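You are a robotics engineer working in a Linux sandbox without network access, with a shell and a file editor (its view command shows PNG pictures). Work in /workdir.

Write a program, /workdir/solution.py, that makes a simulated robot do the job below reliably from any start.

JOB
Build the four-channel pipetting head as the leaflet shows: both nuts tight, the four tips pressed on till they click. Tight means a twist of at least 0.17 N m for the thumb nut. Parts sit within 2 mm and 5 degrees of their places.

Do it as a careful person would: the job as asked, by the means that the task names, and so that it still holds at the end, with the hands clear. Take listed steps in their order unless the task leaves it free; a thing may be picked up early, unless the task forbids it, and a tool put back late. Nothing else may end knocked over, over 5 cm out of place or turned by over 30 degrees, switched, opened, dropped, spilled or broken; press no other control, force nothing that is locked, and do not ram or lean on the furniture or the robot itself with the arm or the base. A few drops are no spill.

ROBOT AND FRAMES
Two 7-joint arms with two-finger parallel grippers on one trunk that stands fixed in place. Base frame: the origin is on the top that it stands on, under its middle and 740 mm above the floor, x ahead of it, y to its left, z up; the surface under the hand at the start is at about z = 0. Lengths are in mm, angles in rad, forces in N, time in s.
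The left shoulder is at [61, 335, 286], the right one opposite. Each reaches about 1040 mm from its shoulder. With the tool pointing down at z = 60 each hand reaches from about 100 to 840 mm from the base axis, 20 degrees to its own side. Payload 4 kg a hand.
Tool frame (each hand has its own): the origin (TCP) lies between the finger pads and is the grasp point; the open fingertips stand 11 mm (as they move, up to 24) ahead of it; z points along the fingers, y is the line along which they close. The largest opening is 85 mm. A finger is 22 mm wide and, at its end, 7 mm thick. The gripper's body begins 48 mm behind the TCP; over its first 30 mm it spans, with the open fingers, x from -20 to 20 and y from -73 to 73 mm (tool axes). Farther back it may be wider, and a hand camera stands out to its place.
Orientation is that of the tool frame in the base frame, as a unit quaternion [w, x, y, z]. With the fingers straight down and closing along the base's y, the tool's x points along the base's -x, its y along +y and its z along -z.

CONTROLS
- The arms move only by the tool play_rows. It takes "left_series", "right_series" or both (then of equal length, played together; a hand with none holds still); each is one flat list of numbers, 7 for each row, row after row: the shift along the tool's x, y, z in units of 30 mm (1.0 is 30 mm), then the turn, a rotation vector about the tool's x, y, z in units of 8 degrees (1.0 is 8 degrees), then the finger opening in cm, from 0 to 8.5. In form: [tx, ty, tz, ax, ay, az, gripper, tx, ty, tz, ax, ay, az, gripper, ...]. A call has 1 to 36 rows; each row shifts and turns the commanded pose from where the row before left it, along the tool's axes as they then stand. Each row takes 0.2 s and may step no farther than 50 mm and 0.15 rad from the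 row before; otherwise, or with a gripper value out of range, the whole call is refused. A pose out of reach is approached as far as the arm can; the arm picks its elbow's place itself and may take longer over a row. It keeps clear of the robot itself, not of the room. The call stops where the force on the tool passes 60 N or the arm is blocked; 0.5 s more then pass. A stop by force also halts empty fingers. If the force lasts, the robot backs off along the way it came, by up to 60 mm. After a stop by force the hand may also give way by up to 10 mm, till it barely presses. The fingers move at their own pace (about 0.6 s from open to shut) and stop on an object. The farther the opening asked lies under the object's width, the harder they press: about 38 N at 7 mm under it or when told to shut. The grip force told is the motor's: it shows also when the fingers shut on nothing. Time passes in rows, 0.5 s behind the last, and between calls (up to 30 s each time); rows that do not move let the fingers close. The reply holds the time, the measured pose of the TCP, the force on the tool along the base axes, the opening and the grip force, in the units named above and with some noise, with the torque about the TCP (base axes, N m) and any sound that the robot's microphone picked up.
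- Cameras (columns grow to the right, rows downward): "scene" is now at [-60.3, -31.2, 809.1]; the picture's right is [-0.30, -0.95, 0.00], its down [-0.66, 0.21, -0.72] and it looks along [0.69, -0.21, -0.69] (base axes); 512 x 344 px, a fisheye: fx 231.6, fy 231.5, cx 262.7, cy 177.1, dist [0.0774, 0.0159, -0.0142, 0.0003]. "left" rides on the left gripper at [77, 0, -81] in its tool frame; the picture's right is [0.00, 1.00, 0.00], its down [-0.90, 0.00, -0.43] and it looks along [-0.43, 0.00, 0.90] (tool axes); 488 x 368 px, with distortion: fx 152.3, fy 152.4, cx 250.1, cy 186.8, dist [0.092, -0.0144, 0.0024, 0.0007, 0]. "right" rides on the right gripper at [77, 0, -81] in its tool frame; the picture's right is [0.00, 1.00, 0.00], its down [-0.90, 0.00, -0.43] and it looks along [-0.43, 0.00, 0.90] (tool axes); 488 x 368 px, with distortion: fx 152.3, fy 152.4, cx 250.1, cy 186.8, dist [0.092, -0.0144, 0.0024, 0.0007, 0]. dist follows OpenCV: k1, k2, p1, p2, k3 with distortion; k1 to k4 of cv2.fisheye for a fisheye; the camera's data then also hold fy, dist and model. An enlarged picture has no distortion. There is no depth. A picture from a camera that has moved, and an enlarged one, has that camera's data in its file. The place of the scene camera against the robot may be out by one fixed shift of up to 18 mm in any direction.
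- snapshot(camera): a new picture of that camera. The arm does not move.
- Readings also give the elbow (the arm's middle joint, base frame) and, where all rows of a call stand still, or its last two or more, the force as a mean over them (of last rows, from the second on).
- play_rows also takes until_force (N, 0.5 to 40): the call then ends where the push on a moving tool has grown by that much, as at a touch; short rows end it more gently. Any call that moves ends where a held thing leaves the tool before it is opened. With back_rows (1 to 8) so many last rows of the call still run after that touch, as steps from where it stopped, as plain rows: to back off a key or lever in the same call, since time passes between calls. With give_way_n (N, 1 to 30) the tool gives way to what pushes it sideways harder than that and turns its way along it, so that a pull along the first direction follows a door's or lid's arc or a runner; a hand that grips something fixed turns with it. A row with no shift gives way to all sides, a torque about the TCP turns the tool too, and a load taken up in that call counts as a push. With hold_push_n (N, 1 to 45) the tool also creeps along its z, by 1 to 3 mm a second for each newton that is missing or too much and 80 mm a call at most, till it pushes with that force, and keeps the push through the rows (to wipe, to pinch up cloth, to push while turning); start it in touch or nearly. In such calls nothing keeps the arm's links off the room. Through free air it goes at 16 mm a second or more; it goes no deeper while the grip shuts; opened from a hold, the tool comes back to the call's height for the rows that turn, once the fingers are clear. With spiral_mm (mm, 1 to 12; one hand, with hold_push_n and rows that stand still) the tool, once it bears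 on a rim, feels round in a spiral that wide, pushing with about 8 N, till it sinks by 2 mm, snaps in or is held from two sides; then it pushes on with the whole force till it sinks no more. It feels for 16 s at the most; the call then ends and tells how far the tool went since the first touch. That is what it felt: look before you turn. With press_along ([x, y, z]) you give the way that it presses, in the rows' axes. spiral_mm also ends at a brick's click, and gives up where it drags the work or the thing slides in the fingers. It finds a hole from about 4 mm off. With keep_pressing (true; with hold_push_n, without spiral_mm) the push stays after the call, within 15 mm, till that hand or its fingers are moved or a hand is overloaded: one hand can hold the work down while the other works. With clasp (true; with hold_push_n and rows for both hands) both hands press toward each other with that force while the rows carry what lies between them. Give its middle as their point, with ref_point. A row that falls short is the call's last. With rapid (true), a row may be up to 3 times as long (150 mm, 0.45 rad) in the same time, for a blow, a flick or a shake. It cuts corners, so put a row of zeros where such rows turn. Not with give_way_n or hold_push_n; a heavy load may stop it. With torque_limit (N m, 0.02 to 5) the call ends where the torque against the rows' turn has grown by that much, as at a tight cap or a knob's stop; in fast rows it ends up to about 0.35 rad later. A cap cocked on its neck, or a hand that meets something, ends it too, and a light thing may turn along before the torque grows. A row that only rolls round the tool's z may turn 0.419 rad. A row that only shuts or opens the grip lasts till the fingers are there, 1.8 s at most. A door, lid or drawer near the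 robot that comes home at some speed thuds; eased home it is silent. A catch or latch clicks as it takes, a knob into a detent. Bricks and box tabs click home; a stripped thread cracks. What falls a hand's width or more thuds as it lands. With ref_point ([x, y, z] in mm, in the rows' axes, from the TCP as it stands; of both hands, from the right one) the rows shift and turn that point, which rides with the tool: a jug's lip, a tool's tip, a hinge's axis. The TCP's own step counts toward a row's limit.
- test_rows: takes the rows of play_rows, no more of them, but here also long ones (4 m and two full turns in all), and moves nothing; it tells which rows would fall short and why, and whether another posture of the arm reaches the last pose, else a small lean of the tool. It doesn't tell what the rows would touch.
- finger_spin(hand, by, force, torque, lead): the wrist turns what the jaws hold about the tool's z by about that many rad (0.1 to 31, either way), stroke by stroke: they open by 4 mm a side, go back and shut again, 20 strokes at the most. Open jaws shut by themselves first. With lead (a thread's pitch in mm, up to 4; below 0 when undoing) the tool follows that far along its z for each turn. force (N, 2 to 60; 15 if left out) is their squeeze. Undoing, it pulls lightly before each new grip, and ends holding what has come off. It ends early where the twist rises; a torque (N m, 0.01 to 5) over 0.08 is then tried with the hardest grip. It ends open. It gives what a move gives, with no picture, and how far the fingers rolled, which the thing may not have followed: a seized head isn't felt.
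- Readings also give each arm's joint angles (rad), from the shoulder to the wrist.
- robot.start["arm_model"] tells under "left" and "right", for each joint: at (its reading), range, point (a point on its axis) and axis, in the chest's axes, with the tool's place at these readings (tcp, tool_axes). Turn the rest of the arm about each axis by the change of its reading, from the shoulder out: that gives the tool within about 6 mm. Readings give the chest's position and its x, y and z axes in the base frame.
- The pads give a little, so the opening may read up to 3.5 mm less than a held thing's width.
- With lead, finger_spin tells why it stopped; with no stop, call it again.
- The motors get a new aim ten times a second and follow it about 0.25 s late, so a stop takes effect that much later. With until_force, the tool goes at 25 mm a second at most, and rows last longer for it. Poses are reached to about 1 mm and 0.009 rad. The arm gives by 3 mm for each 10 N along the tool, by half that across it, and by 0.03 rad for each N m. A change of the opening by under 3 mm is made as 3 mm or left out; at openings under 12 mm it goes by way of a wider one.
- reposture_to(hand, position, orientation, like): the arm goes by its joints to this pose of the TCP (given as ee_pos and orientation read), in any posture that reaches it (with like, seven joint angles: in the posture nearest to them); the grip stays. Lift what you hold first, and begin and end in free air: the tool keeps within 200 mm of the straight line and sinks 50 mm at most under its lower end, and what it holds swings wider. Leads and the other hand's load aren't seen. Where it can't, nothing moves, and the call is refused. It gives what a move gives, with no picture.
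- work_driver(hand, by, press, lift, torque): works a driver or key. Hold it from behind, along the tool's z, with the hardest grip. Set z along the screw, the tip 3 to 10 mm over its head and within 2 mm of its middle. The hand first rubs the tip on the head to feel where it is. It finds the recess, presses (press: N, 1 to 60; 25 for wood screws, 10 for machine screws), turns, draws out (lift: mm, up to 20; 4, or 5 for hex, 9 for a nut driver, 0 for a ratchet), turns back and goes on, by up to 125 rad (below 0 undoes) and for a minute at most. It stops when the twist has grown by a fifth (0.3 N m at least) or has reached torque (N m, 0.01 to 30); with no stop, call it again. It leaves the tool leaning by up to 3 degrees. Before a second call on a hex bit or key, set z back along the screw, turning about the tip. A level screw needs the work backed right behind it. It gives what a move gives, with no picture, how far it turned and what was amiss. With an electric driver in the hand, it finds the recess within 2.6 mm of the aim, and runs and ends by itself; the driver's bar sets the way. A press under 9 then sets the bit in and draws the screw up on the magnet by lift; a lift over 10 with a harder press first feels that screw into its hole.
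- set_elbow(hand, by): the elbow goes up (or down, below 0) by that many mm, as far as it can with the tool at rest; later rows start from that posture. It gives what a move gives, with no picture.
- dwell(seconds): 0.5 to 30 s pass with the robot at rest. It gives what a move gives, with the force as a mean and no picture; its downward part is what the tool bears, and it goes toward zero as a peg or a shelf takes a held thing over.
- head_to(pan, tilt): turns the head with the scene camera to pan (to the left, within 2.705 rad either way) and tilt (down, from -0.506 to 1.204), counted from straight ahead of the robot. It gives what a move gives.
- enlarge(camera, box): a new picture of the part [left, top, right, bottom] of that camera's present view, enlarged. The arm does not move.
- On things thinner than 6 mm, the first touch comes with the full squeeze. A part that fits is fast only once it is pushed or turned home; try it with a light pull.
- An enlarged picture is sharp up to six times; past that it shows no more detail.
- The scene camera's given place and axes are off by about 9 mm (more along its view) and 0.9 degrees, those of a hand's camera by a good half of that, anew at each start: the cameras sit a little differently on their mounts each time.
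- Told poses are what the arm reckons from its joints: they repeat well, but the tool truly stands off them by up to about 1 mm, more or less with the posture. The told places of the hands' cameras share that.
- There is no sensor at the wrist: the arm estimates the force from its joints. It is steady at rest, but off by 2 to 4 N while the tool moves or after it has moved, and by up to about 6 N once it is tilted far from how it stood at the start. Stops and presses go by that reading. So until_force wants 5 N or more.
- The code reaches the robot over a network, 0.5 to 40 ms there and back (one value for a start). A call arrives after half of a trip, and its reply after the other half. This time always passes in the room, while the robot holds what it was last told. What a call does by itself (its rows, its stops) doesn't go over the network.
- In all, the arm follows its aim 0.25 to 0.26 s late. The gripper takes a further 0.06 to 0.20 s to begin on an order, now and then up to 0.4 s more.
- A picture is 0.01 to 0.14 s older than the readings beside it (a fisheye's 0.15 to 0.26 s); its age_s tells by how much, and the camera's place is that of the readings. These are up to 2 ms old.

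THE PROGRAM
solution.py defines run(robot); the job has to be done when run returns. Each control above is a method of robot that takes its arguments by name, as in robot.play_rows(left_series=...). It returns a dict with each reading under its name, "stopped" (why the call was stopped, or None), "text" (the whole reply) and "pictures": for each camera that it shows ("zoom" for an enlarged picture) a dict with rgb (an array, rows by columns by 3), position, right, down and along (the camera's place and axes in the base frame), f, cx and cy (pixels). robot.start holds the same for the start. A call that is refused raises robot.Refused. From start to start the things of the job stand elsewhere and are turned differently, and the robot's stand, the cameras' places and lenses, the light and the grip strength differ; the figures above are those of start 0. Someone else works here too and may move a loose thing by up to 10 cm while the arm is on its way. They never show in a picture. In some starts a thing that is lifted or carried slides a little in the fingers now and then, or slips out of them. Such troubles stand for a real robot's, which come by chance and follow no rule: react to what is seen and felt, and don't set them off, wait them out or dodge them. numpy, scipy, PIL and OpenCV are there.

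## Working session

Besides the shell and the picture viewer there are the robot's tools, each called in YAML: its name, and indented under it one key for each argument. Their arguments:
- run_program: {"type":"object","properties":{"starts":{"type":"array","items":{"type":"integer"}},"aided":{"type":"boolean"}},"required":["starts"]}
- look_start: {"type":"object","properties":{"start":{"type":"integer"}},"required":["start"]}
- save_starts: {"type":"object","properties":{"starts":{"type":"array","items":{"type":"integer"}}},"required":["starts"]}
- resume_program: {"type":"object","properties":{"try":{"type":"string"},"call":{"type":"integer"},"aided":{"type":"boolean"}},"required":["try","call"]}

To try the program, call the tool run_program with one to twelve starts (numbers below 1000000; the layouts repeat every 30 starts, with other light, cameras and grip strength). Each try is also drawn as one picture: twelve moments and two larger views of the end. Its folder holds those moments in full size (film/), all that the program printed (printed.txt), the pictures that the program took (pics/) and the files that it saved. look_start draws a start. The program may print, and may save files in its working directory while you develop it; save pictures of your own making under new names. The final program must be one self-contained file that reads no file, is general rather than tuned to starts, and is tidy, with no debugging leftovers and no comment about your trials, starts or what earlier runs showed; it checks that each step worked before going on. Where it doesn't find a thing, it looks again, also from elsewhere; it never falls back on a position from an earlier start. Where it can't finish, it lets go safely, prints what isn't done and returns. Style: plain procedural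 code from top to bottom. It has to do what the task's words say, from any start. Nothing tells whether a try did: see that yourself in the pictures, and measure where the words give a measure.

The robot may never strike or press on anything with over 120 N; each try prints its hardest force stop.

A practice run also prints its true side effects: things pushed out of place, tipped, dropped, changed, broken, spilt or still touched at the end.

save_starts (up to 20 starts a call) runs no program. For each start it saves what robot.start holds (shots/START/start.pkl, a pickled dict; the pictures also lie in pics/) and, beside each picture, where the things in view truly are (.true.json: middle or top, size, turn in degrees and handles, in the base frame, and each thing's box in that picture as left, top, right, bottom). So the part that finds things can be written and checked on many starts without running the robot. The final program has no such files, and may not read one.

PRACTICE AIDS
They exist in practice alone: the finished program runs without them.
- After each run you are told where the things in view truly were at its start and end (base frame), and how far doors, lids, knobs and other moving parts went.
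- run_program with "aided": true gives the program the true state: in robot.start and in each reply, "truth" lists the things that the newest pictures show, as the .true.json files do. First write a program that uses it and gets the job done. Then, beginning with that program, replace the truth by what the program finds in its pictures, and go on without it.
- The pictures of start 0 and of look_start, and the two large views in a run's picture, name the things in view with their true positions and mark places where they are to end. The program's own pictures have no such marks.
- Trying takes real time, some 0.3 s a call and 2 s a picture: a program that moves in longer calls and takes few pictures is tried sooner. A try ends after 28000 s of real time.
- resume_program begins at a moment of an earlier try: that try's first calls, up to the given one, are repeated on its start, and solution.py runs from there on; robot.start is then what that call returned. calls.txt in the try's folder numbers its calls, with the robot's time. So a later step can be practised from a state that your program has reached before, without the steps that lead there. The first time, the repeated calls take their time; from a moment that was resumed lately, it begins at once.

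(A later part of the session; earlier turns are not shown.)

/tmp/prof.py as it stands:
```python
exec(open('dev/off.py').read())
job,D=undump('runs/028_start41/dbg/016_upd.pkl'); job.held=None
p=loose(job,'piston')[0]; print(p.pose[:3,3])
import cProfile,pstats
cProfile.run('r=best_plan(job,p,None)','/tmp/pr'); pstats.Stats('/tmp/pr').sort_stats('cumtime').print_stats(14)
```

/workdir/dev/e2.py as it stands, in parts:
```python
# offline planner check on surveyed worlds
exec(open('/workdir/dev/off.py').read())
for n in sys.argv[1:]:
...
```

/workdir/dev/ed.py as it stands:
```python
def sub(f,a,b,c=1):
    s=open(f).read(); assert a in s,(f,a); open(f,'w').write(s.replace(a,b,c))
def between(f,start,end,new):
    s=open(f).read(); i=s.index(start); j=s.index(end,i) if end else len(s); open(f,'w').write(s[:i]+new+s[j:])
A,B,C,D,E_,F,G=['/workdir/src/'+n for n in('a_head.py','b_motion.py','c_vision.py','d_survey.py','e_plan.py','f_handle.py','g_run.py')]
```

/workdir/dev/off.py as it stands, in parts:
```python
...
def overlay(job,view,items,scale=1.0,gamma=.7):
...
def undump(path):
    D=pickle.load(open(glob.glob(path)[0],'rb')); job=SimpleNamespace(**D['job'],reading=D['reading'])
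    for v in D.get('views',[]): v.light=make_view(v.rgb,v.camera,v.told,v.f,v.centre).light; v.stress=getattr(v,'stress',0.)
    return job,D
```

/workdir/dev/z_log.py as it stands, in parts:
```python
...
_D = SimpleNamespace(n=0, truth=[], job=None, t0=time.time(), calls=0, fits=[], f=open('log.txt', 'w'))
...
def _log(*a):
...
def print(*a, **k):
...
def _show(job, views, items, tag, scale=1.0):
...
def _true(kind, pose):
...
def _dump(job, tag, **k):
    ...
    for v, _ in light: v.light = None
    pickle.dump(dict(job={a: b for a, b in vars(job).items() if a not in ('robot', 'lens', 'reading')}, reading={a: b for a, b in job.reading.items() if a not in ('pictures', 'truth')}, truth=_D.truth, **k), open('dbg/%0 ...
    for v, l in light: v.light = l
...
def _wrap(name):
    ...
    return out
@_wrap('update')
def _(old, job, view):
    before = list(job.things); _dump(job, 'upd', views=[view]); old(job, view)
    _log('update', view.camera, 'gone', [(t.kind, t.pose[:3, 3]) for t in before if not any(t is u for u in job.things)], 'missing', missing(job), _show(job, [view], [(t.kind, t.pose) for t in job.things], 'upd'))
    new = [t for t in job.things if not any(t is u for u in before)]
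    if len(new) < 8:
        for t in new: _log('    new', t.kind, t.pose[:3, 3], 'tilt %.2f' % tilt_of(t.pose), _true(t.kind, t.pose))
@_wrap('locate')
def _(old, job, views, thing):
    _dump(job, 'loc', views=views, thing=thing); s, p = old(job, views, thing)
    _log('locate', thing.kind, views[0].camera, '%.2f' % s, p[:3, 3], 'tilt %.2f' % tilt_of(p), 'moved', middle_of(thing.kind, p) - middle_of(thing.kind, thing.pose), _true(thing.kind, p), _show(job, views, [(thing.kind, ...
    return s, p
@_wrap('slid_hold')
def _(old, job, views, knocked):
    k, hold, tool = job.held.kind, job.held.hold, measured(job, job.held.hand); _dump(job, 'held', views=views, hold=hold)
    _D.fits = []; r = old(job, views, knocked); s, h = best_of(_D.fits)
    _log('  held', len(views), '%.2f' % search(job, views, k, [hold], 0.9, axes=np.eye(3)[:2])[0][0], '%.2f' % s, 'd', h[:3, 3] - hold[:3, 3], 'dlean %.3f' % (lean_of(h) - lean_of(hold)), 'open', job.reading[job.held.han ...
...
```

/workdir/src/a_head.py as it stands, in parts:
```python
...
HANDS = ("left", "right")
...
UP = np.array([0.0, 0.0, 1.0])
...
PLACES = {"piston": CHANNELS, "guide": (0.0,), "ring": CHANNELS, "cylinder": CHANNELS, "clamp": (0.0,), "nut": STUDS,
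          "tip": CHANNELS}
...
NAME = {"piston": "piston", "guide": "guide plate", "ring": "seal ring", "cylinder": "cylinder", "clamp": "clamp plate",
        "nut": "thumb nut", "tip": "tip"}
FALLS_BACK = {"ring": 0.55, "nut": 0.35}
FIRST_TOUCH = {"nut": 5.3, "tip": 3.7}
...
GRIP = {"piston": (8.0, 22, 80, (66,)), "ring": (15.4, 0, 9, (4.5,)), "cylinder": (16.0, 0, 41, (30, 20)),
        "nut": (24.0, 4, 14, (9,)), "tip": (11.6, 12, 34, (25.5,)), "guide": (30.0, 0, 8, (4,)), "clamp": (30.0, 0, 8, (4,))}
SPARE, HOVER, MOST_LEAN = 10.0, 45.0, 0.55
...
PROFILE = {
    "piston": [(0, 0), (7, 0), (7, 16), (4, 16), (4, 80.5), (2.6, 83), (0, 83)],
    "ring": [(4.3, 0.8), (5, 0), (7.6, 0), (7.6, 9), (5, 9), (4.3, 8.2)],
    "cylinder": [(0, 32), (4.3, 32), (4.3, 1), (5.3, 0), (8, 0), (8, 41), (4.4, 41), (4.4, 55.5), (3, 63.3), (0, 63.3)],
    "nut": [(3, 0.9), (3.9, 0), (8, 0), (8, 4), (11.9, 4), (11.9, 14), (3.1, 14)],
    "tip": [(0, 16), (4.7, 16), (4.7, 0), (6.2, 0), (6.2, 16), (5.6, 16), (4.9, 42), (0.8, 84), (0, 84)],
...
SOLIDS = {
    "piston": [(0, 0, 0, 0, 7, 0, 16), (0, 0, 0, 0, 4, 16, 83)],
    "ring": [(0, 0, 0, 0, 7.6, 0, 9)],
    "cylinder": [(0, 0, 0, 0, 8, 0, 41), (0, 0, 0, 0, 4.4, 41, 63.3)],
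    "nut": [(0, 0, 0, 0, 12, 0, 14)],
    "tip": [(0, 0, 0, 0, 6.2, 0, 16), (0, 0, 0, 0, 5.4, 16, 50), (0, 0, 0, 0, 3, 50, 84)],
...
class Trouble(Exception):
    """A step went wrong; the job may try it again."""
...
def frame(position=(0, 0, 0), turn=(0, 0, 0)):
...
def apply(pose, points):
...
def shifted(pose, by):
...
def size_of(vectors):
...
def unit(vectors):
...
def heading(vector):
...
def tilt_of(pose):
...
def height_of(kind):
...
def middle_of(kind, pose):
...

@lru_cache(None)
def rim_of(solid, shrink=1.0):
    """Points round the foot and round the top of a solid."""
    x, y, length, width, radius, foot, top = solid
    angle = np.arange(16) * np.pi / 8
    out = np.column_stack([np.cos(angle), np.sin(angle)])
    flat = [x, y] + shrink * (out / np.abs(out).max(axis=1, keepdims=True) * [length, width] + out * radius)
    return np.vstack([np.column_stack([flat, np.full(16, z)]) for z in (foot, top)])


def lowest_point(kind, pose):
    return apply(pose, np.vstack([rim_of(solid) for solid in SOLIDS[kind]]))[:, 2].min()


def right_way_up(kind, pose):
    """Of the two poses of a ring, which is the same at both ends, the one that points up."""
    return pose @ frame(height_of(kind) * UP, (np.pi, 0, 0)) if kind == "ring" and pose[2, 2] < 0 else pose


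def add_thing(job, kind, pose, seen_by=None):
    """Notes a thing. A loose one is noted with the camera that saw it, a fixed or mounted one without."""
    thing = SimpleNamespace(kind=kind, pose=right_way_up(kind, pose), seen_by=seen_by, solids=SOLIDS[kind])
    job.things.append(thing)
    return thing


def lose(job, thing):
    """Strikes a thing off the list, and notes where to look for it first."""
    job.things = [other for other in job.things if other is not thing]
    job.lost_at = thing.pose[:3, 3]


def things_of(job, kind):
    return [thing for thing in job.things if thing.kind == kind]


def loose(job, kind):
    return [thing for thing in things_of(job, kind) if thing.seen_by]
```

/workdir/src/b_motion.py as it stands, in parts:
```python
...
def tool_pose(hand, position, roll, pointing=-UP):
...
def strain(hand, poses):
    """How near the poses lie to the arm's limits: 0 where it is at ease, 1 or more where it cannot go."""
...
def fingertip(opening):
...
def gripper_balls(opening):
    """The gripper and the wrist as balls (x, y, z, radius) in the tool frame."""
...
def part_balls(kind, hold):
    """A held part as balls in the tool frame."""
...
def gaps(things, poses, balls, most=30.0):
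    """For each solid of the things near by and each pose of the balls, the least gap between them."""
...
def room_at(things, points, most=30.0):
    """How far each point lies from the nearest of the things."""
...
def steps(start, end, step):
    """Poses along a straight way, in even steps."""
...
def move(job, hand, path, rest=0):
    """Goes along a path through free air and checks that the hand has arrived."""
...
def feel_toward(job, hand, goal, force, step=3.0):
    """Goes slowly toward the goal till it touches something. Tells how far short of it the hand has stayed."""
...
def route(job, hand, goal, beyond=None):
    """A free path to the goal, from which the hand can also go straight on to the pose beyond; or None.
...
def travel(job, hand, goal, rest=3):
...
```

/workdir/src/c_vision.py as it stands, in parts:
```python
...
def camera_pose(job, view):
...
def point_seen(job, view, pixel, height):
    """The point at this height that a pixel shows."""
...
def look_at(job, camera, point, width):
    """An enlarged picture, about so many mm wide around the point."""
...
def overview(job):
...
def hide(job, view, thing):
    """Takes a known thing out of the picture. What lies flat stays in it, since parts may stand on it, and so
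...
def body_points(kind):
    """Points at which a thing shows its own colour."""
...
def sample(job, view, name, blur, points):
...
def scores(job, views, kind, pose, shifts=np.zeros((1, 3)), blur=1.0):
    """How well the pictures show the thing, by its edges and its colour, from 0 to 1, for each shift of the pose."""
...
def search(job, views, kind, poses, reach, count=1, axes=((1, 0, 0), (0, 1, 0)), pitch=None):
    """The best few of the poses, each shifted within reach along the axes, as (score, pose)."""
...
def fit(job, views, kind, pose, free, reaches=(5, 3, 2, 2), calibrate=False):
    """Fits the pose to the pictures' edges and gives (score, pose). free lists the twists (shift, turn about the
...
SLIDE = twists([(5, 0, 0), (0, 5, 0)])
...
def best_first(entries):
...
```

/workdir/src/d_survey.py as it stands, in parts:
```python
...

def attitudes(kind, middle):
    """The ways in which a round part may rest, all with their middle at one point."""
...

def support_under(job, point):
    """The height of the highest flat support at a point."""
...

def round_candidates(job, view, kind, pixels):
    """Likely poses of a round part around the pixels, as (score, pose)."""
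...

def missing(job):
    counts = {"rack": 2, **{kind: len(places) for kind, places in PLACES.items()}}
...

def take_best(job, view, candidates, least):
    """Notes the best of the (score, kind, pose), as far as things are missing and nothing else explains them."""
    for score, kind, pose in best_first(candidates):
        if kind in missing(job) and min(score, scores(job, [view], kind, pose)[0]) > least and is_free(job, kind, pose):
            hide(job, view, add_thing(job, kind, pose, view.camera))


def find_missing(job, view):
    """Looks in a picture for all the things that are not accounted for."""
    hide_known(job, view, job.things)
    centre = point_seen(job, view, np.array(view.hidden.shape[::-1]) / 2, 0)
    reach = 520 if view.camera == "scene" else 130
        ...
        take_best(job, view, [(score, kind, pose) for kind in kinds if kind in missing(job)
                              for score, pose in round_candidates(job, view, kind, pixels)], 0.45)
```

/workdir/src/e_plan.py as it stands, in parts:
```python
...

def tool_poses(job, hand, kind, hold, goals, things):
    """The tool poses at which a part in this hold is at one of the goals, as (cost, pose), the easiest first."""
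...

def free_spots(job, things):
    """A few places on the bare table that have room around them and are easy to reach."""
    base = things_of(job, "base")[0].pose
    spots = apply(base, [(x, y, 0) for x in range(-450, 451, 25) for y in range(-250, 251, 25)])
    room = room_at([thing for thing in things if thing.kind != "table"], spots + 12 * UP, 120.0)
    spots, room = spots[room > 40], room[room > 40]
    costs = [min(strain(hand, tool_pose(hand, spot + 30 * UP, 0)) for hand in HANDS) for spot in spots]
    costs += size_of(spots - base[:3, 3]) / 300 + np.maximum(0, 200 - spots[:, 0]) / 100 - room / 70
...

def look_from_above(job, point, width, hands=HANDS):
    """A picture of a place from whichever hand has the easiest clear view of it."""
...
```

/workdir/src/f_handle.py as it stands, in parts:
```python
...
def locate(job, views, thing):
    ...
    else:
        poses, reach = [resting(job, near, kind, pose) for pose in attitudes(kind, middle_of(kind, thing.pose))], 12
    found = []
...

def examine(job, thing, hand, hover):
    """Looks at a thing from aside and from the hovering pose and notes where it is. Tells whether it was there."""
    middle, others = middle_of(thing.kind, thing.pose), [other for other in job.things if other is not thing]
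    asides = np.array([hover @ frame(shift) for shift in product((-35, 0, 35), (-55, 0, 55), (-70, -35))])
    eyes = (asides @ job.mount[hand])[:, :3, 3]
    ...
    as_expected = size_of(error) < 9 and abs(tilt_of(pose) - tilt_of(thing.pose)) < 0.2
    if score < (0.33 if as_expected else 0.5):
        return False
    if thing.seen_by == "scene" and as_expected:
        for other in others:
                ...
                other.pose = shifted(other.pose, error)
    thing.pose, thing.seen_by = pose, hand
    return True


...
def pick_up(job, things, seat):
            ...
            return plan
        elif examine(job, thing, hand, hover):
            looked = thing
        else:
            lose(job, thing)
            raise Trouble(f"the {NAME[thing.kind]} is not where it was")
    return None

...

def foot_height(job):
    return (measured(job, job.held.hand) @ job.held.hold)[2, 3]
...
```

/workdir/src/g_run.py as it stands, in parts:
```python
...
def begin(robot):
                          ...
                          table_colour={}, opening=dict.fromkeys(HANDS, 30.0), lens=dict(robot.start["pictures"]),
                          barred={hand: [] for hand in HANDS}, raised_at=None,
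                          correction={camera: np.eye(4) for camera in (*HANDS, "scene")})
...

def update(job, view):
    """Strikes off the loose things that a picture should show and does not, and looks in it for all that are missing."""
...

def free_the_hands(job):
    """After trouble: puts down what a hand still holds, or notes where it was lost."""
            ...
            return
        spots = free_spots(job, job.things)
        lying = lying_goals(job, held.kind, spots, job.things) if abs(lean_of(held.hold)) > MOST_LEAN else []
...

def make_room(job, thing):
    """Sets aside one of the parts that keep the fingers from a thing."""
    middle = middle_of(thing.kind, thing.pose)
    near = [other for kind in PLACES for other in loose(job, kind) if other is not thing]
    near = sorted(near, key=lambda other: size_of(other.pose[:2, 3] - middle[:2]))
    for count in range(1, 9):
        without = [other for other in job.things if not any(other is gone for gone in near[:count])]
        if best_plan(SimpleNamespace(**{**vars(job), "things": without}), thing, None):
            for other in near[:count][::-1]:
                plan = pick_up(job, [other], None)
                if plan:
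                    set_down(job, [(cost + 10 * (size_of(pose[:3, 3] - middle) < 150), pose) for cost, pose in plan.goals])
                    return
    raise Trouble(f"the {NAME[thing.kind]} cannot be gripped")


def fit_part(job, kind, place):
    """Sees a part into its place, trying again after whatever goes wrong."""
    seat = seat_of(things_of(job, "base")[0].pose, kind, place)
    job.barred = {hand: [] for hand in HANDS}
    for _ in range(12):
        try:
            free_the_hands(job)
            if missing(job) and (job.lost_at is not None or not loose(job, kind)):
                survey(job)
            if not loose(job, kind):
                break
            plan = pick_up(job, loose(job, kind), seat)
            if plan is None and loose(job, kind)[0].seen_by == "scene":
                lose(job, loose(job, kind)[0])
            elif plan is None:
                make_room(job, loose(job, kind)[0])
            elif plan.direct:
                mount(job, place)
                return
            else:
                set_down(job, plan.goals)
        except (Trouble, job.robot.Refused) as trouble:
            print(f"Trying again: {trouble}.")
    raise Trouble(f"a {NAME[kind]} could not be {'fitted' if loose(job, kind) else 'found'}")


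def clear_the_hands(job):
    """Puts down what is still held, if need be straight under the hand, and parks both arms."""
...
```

View /tmp/m1.jpg

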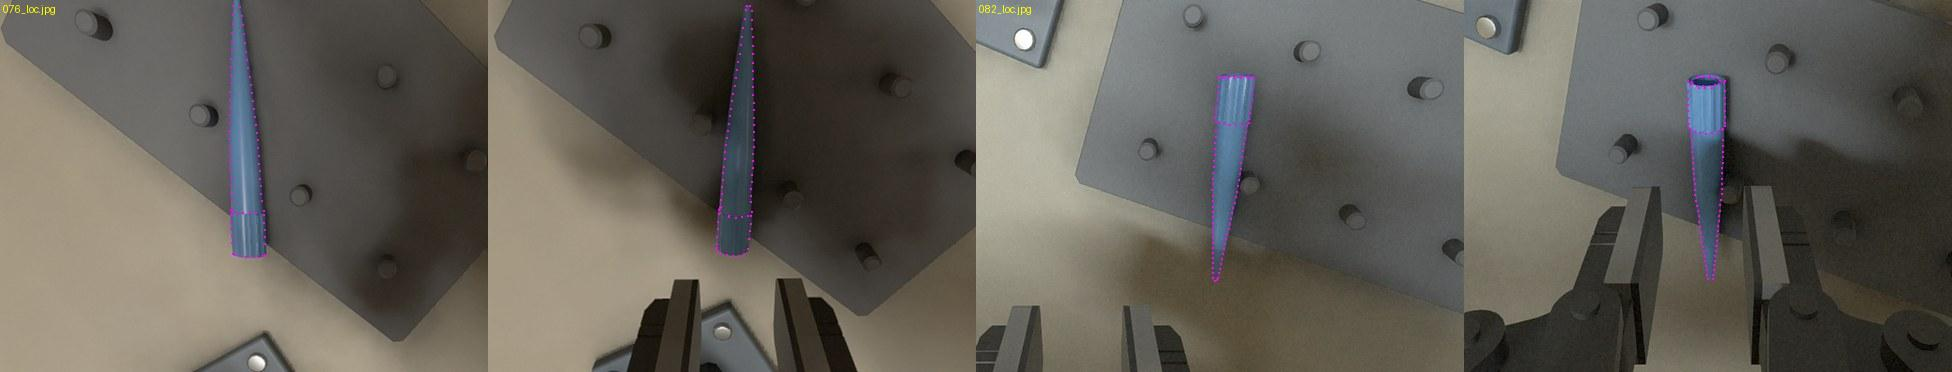

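```bash
cd /workdir && cp -r src old/src_028 && cat > /tmp/p2.py <<'EOF'
exec(open('dev/ed.py').read())
# ---- planning
between(E_, '@lru_cache(None)\ndef holds(kind, cramped):', 'def tool_poses(', '''@lru_cache(None)
def holds(kind, cramped):
    """The ways to hold a part, as (cost, hold), the plainest and firmest first. A cramped part may also be held
    nearer to its ends and by the pads' very corners."""
    width, low, high, heights = GRIP[kind]
    leans, asides, depths = (0, 0.25, 0.5, 0.8, 1.05, 1.3, 1.57, 2.1, 2.35), (0, -4, 4, -7, 7), (2, 3.2, 5, 8, 12)
    alongs, found = (0,), []
    if cramped and kind in PROFILE:
        low, high = (0, 50) if kind == "tip" else (low, high)
        leans, asides, depths = (*np.arange(0, 1.09, 0.09), *leans[5:]), range(-8, 9, 2), (2,)
        heights = np.linspace(low + 4, high - 1.5, 3 if kind in FALLS_BACK else 6)
    elif cramped:
        leans, depths, alongs = leans[:3], (1, 2, 3.2), range(-90, 91, 10)
    for lean, height, aside, depth, along in product(np.unique([leans, np.negative(leans)]), heights, asides, depths, alongs):
        hold = hold_at(kind, lean, (aside, fingertip(width) - depth), height)
        line = apply(hold, np.outer(np.linspace(low, high, 60), UP))
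        contact = (high - low) * np.mean((np.abs(line[:, 0]) < 11) & (line[:, 2] > -13) & (line[:, 2] < fingertip(width)))
        if contact > (3.0 if cramped else 4.5):
            cost = 1.6 * abs(lean) + 0.08 * abs(aside) + 3 * max(0, 1 - contact / min(high - low, 22)) + abs(along) / 40
            found.append((cost, hold @ frame((along, 0, 0))))
    return sorted(found, key=lambda entry: entry[0])


def hardship(hand, poses, opening, things, moves=((0, 0),)):
    """The cost of each tool pose, together with the poses so many mm (back, up) from it; endless where one is barred."""
    costs = np.where(tilt_of(poses) > np.pi - 1.1, 0.0, np.inf)
    for back, up in moves:
        left = np.flatnonzero(np.isfinite(costs))
        if len(left):
            moved = shifted(poses[left], up * UP - back * poses[left, :3, 2])
            strains, gap = strain(hand, moved), gaps(things, moved, gripper_balls(opening))
            cost = 2 * strains ** 2 / len(moves) + np.exp(-gap / 4).sum(axis=0) * (0.3 if back or up else 1)
            costs[left] += np.where((strains < 0.97) & (gap.min(axis=0) > 0.7), cost, np.inf)
    return costs


''')
sub(E_, '''def free_spots(job, things):
    """A few places on the bare table that have room around them and are easy to reach."""''', '''def free_spots(job, kind, things):
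    """A few places on the bare table that have room for a part and are easy to reach."""''')
sub(E_, '''spots + 12 * UP, 120.0)
    spots, room = spots[room > 40], room[room > 40]''', '''spots + 12 * UP, 120.0)
    needed = 45 if kind in PROFILE else 105
    spots, room = spots[room > needed], room[room > needed]''')
sub(E_, 'free_spots(job, things)', 'free_spots(job, kind, things)')
sub(G, 'free_spots(job, job.things)', 'free_spots(job, held.kind, job.things)')
between(E_, 'def look_from_above(', None, '''def hover_over(job, point, distance):
    """Takes whichever hand has the easiest clear view of a place to where its camera is so far off, and tells which."""
    ways = [-UP] + [(slant * np.cos(yaw), slant * np.sin(yaw), -1) for slant in (0.3, 0.7) for yaw in np.arange(8) * np.pi / 4]
    choices = []
    for hand in HANDS:
        eye = job.mount[hand][:3, 3]
        poses = np.array([tool_pose(hand, point, roll, way) @ frame(-eye - distance * UP)
                          for way in ways for roll in (-1.4, -0.7, 0, 0.7, 1.4)])
        sight = np.column_stack([eye + np.outer(np.linspace(0, distance - 100, 11), UP), np.linspace(5, distance / 7, 11)])
        costs = hardship(hand, poses, job.opening[hand], job.things) + 2 * (np.pi - tilt_of(poses)) ** 2
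        costs += 2 * (gaps(job.things, poses, sight).min(axis=0) < 0) + size_of(poses[:, :3, 3] - job.aim[hand][:3, 3]) / 700
        choices += [(cost, hand, pose) for cost, pose in zip(costs, poses)]
    return go_to_easiest(job, choices)


def pushes(job, thing):
    """Ways to slide a part toward more room with the shut fingers, as (cost, hand, start, shift), the best first."""
    others, balls = [other for other in job.things if other is not thing], part_balls(thing.kind, np.eye(4))
    middle, found = middle_of(thing.kind, thing.pose), []
    for yaw in heading(thing.pose[:3, 2 if thing.kind in PROFILE else 0]) + np.arange(16) * np.pi / 8:
        way = np.array([np.cos(yaw), np.sin(yaw), 0])
        slid = np.array([shifted(thing.pose, length * way + 2 * UP) for length in range(5, 70, 5)])
        length = 5 * np.argmin([*(gaps(others, slid, balls).min(axis=0) > -2), False])
        behind = middle - np.outer(np.arange(10, 130, 2), way)
        behind = behind[np.argmax(room_at([thing], behind) > 16)]
        behind[2] = lowest_point(thing.kind, thing.pose) + 2.5
        room = room_at([other for other in others if other.kind != "table"], [middle + length * way + 6 * UP], 60.0)[0]
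        for hand in HANDS if length >= 15 else ():
            starts = np.array([frame(behind + 11 * abs(lean) * UP, (yaw + turn) * UP) @ frame(turn=(0, np.pi + lean, 0))
                               @ frame(-fingertip(0) * UP) for turn in np.arange(4) * np.pi / 2 for lean in (0, -0.25, 0.25)])
            costs = hardship(hand, starts, 0.0, job.things, ((0, 0), (0, 20), (0, HOVER))) - room / 10
            for share in (0.25, 0.5, 0.75, 1):
                costs += hardship(hand, shifted(starts, share * (length + 7) * way), 0.0, others, ((0, 0), (0, 25))) / 4
            found += [(cost, hand, start, (length + 7) * way) for cost, start in zip(costs, starts) if np.isfinite(cost)]
    return sorted(found, key=lambda push: push[0])

''')
# ---- things
sub(A, 'seen_by=seen_by, solids=SOLIDS[kind])', 'seen_by=seen_by, solids=SOLIDS[kind],\n                            examined=False)')
# ---- survey
between(D, 'def attitudes(', 'def support_under(', '''def attitudes(kind, middle, leaning=True):
    """The ways in which a round part may rest, all with their middle at one point. A long one only leans after a fall."""
    squat = height_of(kind) < 20
    turns = [(0, 0)] + [(np.pi, 0)] * (kind == "nut")
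    turns += [(np.pi / 2, yaw) for yaw in np.arange(0, np.pi if kind == "ring" else 2 * np.pi, np.pi / (6 if squat else 14))]
    turns += [(tilt, yaw) for tilt in ((0.5, 1.0) if squat else (0.25, 0.55, 0.95) * leaning)
              for yaw in np.arange(0, 2 * np.pi, np.pi / (4 if squat else 4 + 6 * tilt))]
    return [frame(middle, (0, 0, yaw)) @ frame(turn=(0, tilt, 0)) @ frame(-height_of(kind) / 2 * UP) for tilt, yaw in turns]


''')
between(D, 'def round_candidates(', 'def missing(', '''def is_unchanged(job, points):
    """Whether the scene camera has just shown that nothing new lies at these points."""
    return job.unchanged is not None and sample(job, job.unchanged, "open", 1.0, points).mean() > 0.6


def round_candidates(job, view, kind, pixels):
    """Likely poses of a round part around the pixels, as (score, pose)."""
    found, reach = [], 8 + height_of(kind) / 2.5
    for pixel in pixels:
        middle = point_seen(job, view, pixel, 10)
        around = middle + 5 * np.array(list(product((-1, 0, 1), (-1, 0, 1), (0,))))
        if sample(job, view, kind, 3.0, around).max() > 0.5 and not is_unchanged(job, around):
            poses = [resting(job, view, kind, pose, 0) for pose in attitudes(kind, middle, job.unchanged is not None)]
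            rough = [search(job, [view], kind, wobbled(kind, pose), 4)[0] for _, pose in search(job, [view], kind, poses[1:], reach, 2)]
            fits = [fit(job, [view], kind, resting(job, view, kind, pose), SLIDE_AND_TURN if tilt_of(pose) > 0.1 else SLIDE)
                    for _, pose in rough + search(job, [view], kind, poses[:1], reach)]
            found.append(best_of((score - 0.04 * (tilt_of(pose) > 0.1), pose) for score, pose in fits))
    return found


''')
sub(D, 'def support_under(', '''def wobbled(kind, pose):
    """A rough pose, and the same turned a little about the upright through its middle."""
    middle = middle_of(kind, pose)
    return [frame(middle, yaw * UP) @ shifted(pose, -middle) for yaw in (0, -0.08, 0.08)]


def support_under(''')
between(D, 'def take_best(', 'def find_missing(', '''def take_best(job, view, candidates, least):
    """Notes the best of the (score, kind, pose), as far as things are missing and nothing else explains them.
    A place counts for less each time that a closer look has shown nothing there."""
    for score, kind, pose in best_first((score - 0.1 * sum(size_of(middle_of(kind, pose) - place) < 30 for place in job.empty),
                                         kind, pose) for score, kind, pose in candidates):
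        if (kind in missing(job) and min(score, scores(job, [view], kind, pose)[0]) > least and is_free(job, kind, pose)
                and not is_unchanged(job, apply(pose, body_points(kind)))):
            hide(job, view, add_thing(job, kind, pose, view.camera))


''')
sub(D, "round_candidates(job, view, kind, pixels)], 0.45)", "round_candidates(job, view, kind, pixels)], 0.45 if job.unchanged is None else 0.3)")
# ---- handling
sub(F, "for pose in attitudes(kind, middle_of(kind, thing.pose))], 12", "for pose in attitudes(kind, middle_of(kind, thing.pose), fallen)]\n        reach = 26 if fallen else 12")
sub(F, "        poses, reach = [resting(job, near, kind, pose)", "        fallen = tilt_of(thing.pose) > 0.1 and kind not in FALLS_BACK\n        poses = [resting(job, near, kind, pose)")
sub(F, '''    if score < (0.33 if as_expected else 0.5):
        return False
''', '''    if score < (0.24 if as_expected else 0.38):
        job.empty.append(middle)
        lose(job, thing)
        raise Trouble(f"the {NAME[thing.kind]} is not where it was")
''')
sub(F, '''    thing.pose, thing.seen_by = pose, hand
    return True
''', '''    thing.pose, thing.seen_by, thing.examined = pose, hand, True
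''')
sub(F, " and notes where it is. Tells whether it was there.", " and notes where it is.")
sub(F, '''        elif examine(job, thing, hand, hover):
            looked = thing
        else:
            lose(job, thing)
            raise Trouble(f"the {NAME[thing.kind]} is not where it was")
''', '''        else:
            examine(job, thing, hand, hover)
            looked = thing
''')
sub(F, 'def foot_height(job):', '''def nudge(job, thing):
    """Slides a part that no grip can reach a little way, to be looked for anew."""
    job.opening = dict.fromkeys(HANDS, 0.0)
    for _, hand, start, shift in pushes(job, thing)[:12]:
        if route(job, hand, shifted(start, HOVER * UP), start):
            travel(job, hand, shifted(start, HOVER * UP))
            if feel_toward(job, hand, start, 8) < 2:
                feel_toward(job, hand, shifted(start, shift), 12)
            lose(job, thing)
            move(job, hand, steps(job.aim[hand], shifted(job.aim[hand], HOVER * UP), 8.0))
            return
    raise Trouble(f"the {NAME[thing.kind]} cannot be reached")


def foot_height(job):''')
# ---- job
sub(G, "barred={hand: [] for hand in HANDS}, raised_at=None,", "barred={hand: [] for hand in HANDS}, raised_at=None, first_overview=None, unchanged=None, empty=[],")
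between(G, 'def update(', 'def free_the_hands(', '''def hide_unchanged(job, view, first):
    """Leaves in an overview only what differs from the first one, and where things stood in that."""
    change = cv2.GaussianBlur(view.light - first.light, (0, 0), 1.5)
    change = reduce(np.maximum, [np.abs(channel - np.median(channel[::8, ::8])) for channel in cv2.split(change)])
    changed = cv2.dilate((change > 0.09).astype(np.uint8), np.ones((17, 17), np.uint8)) | first.hidden
    job.unchanged = SimpleNamespace(camera=view.camera, told=view.told, f=view.f, centre=view.centre,
                                    hidden=view.hidden | changed, maps={}, masked={})
    view.hidden, view.masked = view.hidden | 1 - changed, {}


def update(job, view, first):
    """Strikes off the loose things that an overview should show and does not, and looks in it for all that are missing."""
    hide_known(job, view, [thing for thing in job.things if not thing.seen_by])
    for thing in [thing for thing in job.things if thing.seen_by and thing.kind != "stand"]:
        shown = sample(job, view, "open", 1.0, apply(thing.pose, rim_of(thing.solids[0], 1.2))).mean() > 0.95
        if shown and search(job, [view], thing.kind, [thing.pose], 9)[0][0] < 0.25:
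            lose(job, thing)
    hide_known(job, view, job.things)
    job.unchanged = None
    if first:
        hide_unchanged(job, view, first)
    find_missing(job, view)


def look_in_seat(job, kind, seat):
    """A part that was lost may have fallen into its place; it is then taken out and put in properly."""
    seat = shifted(seat, FIRST_TOUCH.get(kind, 0) * UP)
    hand = hover_over(job, middle_of(kind, seat), 200)
    if score_at(job, hand, kind, seat, 2) > 0.4:
        add_thing(job, kind, seat, hand)


def survey(job, kind=None, seat=None):
    """Looks for what is missing with the scene camera, then with the hands: where it was last, where the scene camera
    cannot see, and everywhere else. At first it passes over whatever has not changed since the job began."""
    base = things_of(job, "base")[0].pose
    centre = base[:3, 3] if job.lost_at is None else job.lost_at * [1, 1, 0]
    grid = apply(base, [(x, y, 0) for x in range(-440, 441, 220) for y in (-280, -90, 100, 290)])
    around = 70 * np.array(list(product((-1, 0, 1), (-1, 0, 1), (0,))))
    for first in (job.first_overview, None):
        if missing(job):
            view = overview(job)
            update(job, view, first)
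            if kind in missing(job) and size_of((centre - seat[:3, 3])[:2]) < 30:
                look_in_seat(job, kind, seat)
            seen = [sample(job, job.unchanged or view, "open", 3.0, point + around).mean() for point in grid]
            for point in (centre, *grid[np.argsort(size_of(grid - centre) + 500 * np.array(seen))]):
                if missing(job):
                    with suppress(Trouble):
                        find_missing(job, look_at(job, hover_over(job, point, 300), point, 330))
            if not job.first_overview:
                job.first_overview = SimpleNamespace(light=view.light.astype(np.float16), hidden=view.hidden)
    job.lost_at = None


''')
between(G, 'def make_room(', 'def clear_the_hands(', '''def make_room(job, thing):
    """Sets aside one of the loose parts that keep the fingers from a thing. Tells whether there was one."""
    middle = middle_of(thing.kind, thing.pose)
    near = [(size_of(other.pose[:2, 3] - middle[:2]), other) for kind in PLACES for other in loose(job, kind)]
    near = [other for distance, other in sorted(near, key=lambda entry: entry[0]) if distance < 150 and other is not thing]
    needed = []
    while near:
        rest = [other for other in job.things if not any(other is gone for gone in near)]
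        if not best_plan(SimpleNamespace(**{**vars(job), "things": rest}), thing, None):
            break
        needed, near = near[::-1], near[:-1]
    for other in needed[:3]:
        plan = pick_up(job, [other], None)
        if plan:
            set_down(job, [(cost + 10 * (size_of(pose[:3, 3] - middle) < 150), pose) for cost, pose in plan.goals])
            return True
    return False


def free_up(job, thing):
    """Helps a part that cannot be gripped as it is noted: by a closer look, by making room, or by sliding it."""
    if not thing.examined:
        hand = hover_over(job, middle_of(thing.kind, thing.pose), 200)
        examine(job, thing, hand, job.aim[hand])
    elif not make_room(job, thing):
        nudge(job, thing)


def fit_part(job, kind, place):
    """Sees a part into its place, trying again after whatever goes wrong. What has fallen on the head goes first."""
    base = things_of(job, "base")[0]
    seat = seat_of(base.pose, kind, place)
    job.barred = {hand: [] for hand in HANDS}
    for _ in range(14):
        try:
            free_the_hands(job)
            if missing(job) and (job.lost_at is not None or not loose(job, kind)):
                survey(job, kind, seat)
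            if not loose(job, kind):
                break
            in_the_way = [thing for other in PLACES for thing in loose(job, other)
                          if thing.pose[2, 3] > 25 and room_at([base], [thing.pose[:3, 3] * [1, 1, 0]])[0] < 0]
            things = in_the_way or loose(job, kind)
            plan = pick_up(job, things, None if in_the_way else seat)
            if plan is None:
                free_up(job, things[0])
            elif plan.direct:
                mount(job, place)
                return
            else:
                set_down(job, plan.goals)
        except (Trouble, job.robot.Refused) as trouble:
            print(f"Trying again: {trouble}.")
    raise Trouble(f"a {NAME[kind]} could not be {'fitted' if loose(job, kind) else 'found'}")


''')
EOF
python3 /tmp/p2.py && python3 - <<'EOF'
exec(open('dev/ed.py').read())
Z='/workdir/dev/z_log.py'
between(Z,"@_wrap('update')","@_wrap('locate')",'''@_wrap('update')
def _(old, job, view, first):
    before = list(job.things); _dump(job, 'ovw', views=[view]); _D.before = before; old(job, view, first)
@_wrap('find_missing')
def _(old, job, view):
    before = getattr(_D, 'before', None) or list(job.things); _D.before = None; t0 = time.time()
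    if view.camera != 'scene': _dump(job, 'upd', views=[view])
    old(job, view)
    _log('update', view.camera, 'masked' if job.unchanged else '', 'gone', [(t.kind, t.pose[:3, 3]) for t in before if not any(t is u for u in job.things)], 'missing', missing(job), _show(job, [view], [(t.kind, t.pose) for t in job.things], 'upd'), '%.0fs' % (time.time() - t0))
    new = [t for t in job.things if not any(t is u for u in before)]
    if len(new) < 8:
        for t in new: _log('    new', t.kind, t.pose[:3, 3], 'tilt %.2f' % tilt_of(t.pose), _true(t.kind, t.pose))
@_wrap('nudge')
def _(old, job, thing):
    _log('NUDGE', thing.kind, thing.pose[:3, 3]); _dump(job, 'nudge', thing=thing); old(job, thing)
''')
sub(Z,"job={a: b for a, b in vars(job).items() if a not in ('robot', 'lens', 'reading')}","job={a: (None if a in ('first_overview', 'unchanged') else b) for a, b in vars(job).items() if a not in ('robot', 'lens', 'reading')}")
sub('/workdir/dev/off.py',"job=SimpleNamespace(**D['job'],reading=D['reading'])","job=SimpleNamespace(**{**dict(first_overview=None,unchanged=None,empty=[]),**D['job']},reading=D['reading'])")
EOF
dev/b.sh src/*.py dev/z_log.py dev/z_drop.py && python3 dev/undef.py; python3 /tmp/prof.py | head -12 | cut -c1-150
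cat > dev/e17.py <<'EOF'
# masked overview search on dumps: first overview vs later ones
exec(open('dev/off.py').read())
for run in sys.argv[1:]:
    fs=[f for f in sorted(glob.glob(f'runs/{run}/dbg/*_upd.pkl')) if os.path.getsize(f)>3e6]
    job,D=undump(fs[0]); v0=D['views'][0]; t=time.time(); update(job,v0,None); print(run,'first',missing(job),'%.0fs'%(time.time()-t))
    first=SimpleNamespace(light=v0.light.astype(np.float16),hidden=v0.hidden); del v0
    for f in fs[1:4]:
        job,D=undump(f); v=D['views'][0]
        job.things=[t for t in job.things if not(t.seen_by and t.kind=='piston' and t.pose[0,3]>485 and tilt_of(t.pose)>1)]
        before=list(job.things); m=missing(job); t=time.time(); update(job,v,first)
        print(' ',f[-11:],m,'->',missing(job),'%.0fs'%(time.time()-t),[(t.kind,middle_of(t.kind,t.pose),'%.2f'%tilt_of(t.pose)) for t in job.things if not any(t is u for u in before)],'gone',[t.kind for t in before if not any(t is u for u in job.things)],flush=True)
        im=overlay(job,v,[(t.kind,t.pose) for t in job.things]); im[v.hidden>0]//=np.array([1,1,2],'u1'); cv2.imwrite(f'/tmp/{run}_{f[-11:-8]}.jpg',im[...,::-1])
EOF
python3 dev/e17.py 028_start41 028_start47 028_start49 028_start43 028_start44
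```

```text
unused ['run']
[ 492.96 -108.69    7.  ]
Sat Dec 26 17:13:43 2026    /tmp/pr

         13670550 function calls (13670542 primitive calls) in 14.152 seconds

   Ordered by: cumulative time
   List reduced from 155 to 14 due to restriction <14>

   ncalls  tottime  percall  cumtime  percall filename:lineno(function)
        1    0.000    0.000   14.152   14.152 {built-in method builtins.exec}
        1    0.000    0.000   14.152   14.152 <string>:1(<module>)
        1    0.000    0.000   14.152   14.152 /workdir/src/e_plan.py:122(best_plan)
028_start41 first [] 23s
  012_upd.pkl ['piston'] -> [] 6s [('piston', array([252.87, 252.5 ,  51.04]), '0.55')] gone []
  015_upd.pkl ['piston'] -> [] 7s [('piston', array([116.84,  31.89,   7.  ]), '1.57'), ('piston', array([252.95, 252.4 ,  51.04]), '0.55')] gone []
  018_upd.pkl ['piston'] -> [] 6s [('piston', array([104.61,  42.96,   7.  ]), '1.57'), ('piston', array([123.14, 249.33,  39.04]), '0.55')] gone []
028_start47 first ['tip'] 24s
  021_upd.pkl ['piston'] -> [] 3s [('piston', array([158.08,  14.22,  19.  ]), '1.57')] gone []
  030_upd.pkl ['piston'] -> [] 5s [('piston', array([205.25, 149.56,   7.  ]), '1.57')] gone []
  039_upd.pkl ['piston'] -> [] 6s [('piston', array([157.91,  14.17,  19.  ]), '1.57')] gone []
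028_start49 first [] 22s
  077_upd.pkl ['tip'] -> ['tip'] 0s [] gone []
028_start43 first ['ring'] 20s
  077_upd.pkl ['tip'] -> [] 2s [('tip', array([ 278.07, -248.08,   18.2 ]), '1.57')] gone []
028_start44 first [] 21s
  029_upd.pkl ['ring'] -> ['ring'] 1s [] gone []
  054_upd.pkl ['ring'] -> ['ring'] 7s [('cylinder', array([360.35,   7.98,  31.65]), '0.00')] gone ['cylinder']
  077_upd.pkl ['ring'] -> ['ring'] 1s [] gone []
```

View /tmp/028_start41_015.jpg

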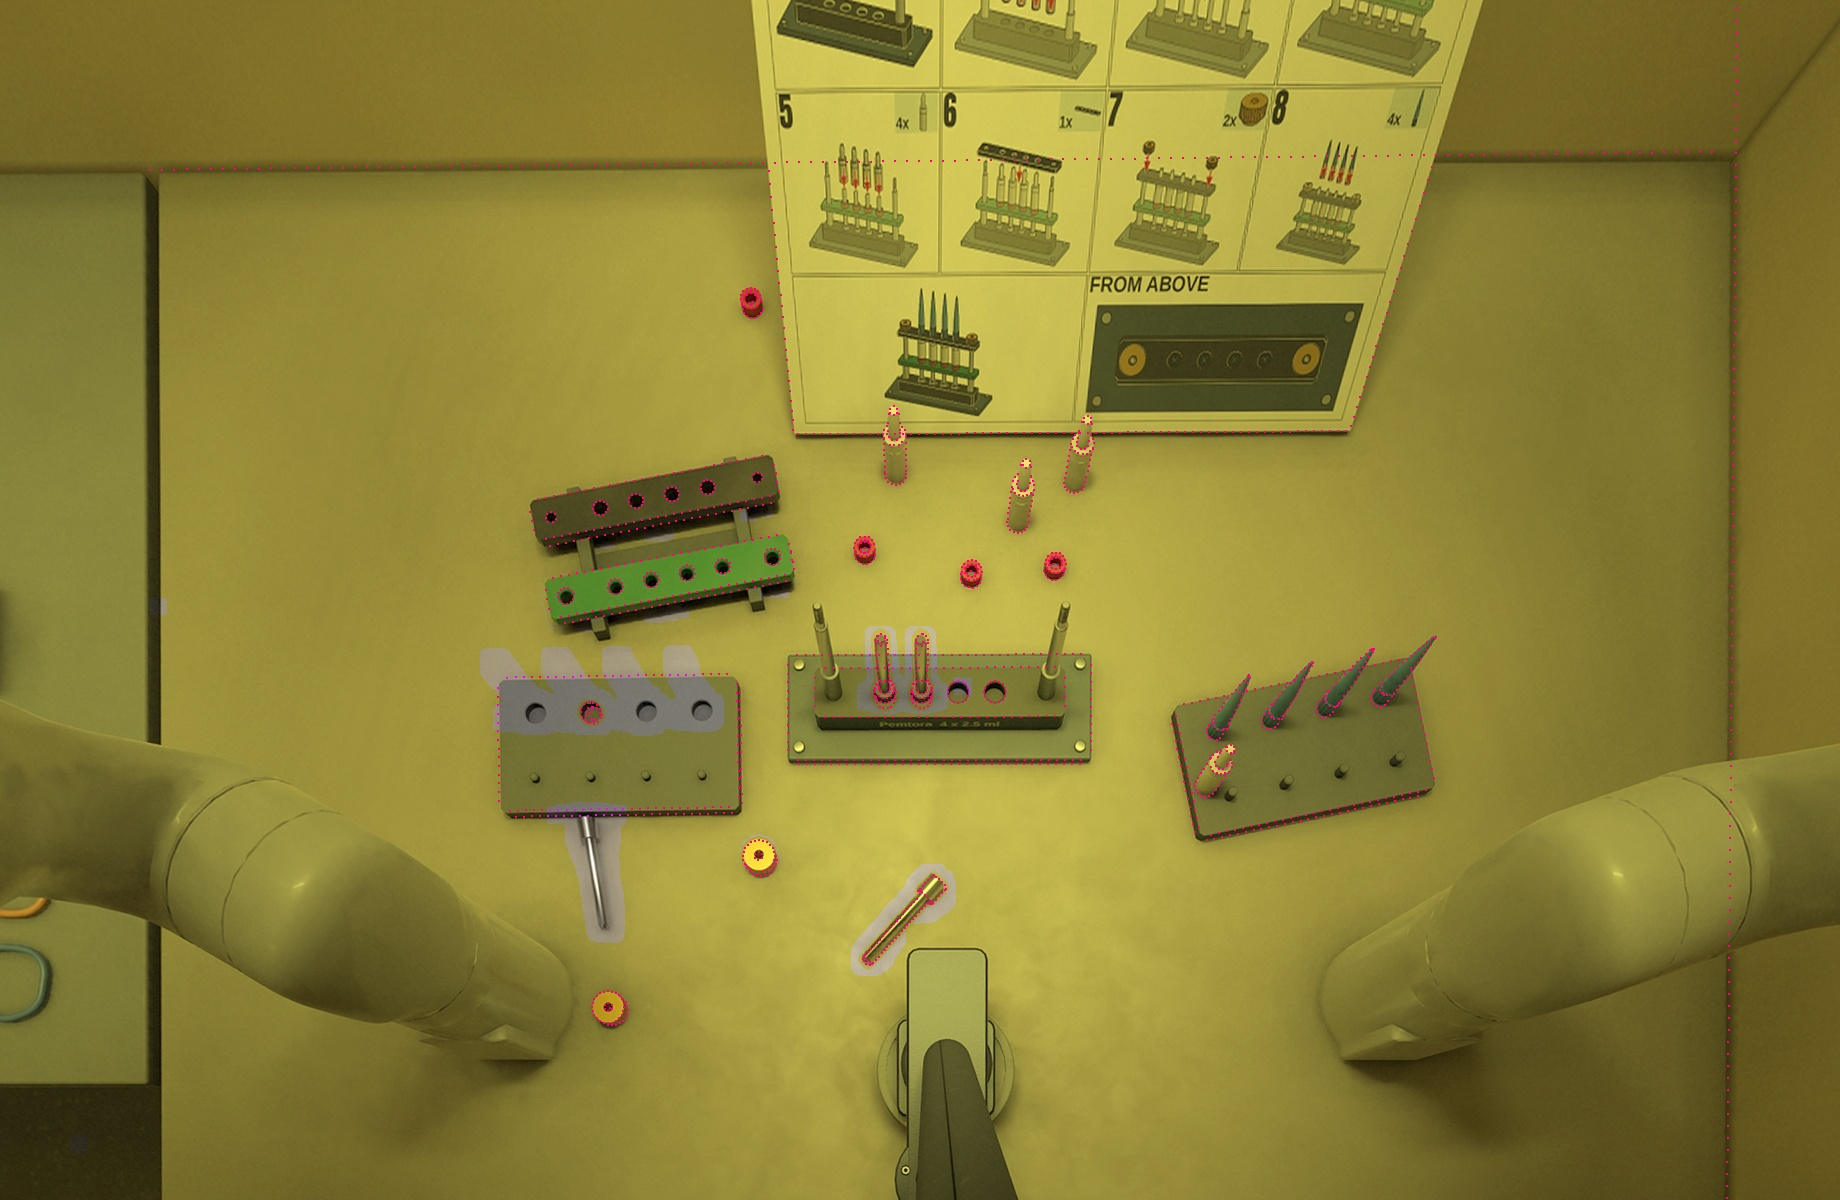

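```bash
cd /workdir && python3 - <<'EOF'
exec(open('dev/ed.py').read())
sub(D,'''def attitudes(kind, middle, leaning=True):
    """The ways in which a round part may rest, all with their middle at one point. A long one only leans after a fall."""''','''def attitudes(kind, middle, fallen):
    """The ways in which a round part may rest, all with their middle at one point. A long one only leans after a fall."""''')
sub(D,"(0.25, 0.55, 0.95) * leaning","(0.25, 0.55, 0.95) * fallen")
sub(D,'''            rough = [search(job, [view], kind, wobbled(kind, pose), 4)[0] for _, pose in search(job, [view], kind, poses[1:], reach, 2)]
''','''            ray = unit(middle - camera_pose(job, view)[:3, 3])
            askew = [pose for pose in poses[1:] if kind in FALLS_BACK or abs(pose[:3, 2] @ ray) < 0.9]
            rough = [search(job, [view], kind, wobbled(kind, pose), 4)[0] for _, pose in search(job, [view], kind, askew, reach, 3)]
''')
EOF
python3 dev/e17.py 028_start41 028_start47; python3 - <<'EOF'
import cv2,numpy as np
a=cv2.imread('/tmp/028_start41_018.jpg')[600:1050,450:1100]; b=cv2.imread('/tmp/028_start47_030.jpg')[600:1050,450:1100]
cv2.imwrite('/tmp/a.jpg',np.hstack([a,b]))
EOF
```

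```text
028_start41 first [] 21s
  012_upd.pkl ['piston'] -> [] 5s [('piston', array([152.33, 262.16,   7.  ]), '1.57')] gone []
  015_upd.pkl ['piston'] -> [] 7s [('piston', array([116.84,  31.89,   7.  ]), '1.57'), ('piston', array([122.89, 249.38,  39.04]), '0.55')] gone []
  018_upd.pkl ['piston'] -> [] 5s [('piston', array([104.61,  42.96,   7.  ]), '1.57'), ('piston', array([123.14, 249.33,  39.04]), '0.55')] gone []
028_start47 first ['tip'] 25s
  021_upd.pkl ['piston'] -> [] 3s [('piston', array([158.08,  14.22,  19.  ]), '1.57')] gone []
  030_upd.pkl ['piston'] -> [] 5s [('piston', array([205.25, 149.56,   7.  ]), '1.57')] gone []
  039_upd.pkl ['piston'] -> [] 6s [('piston', array([157.91,  14.17,  19.  ]), '1.57')] gone []
```

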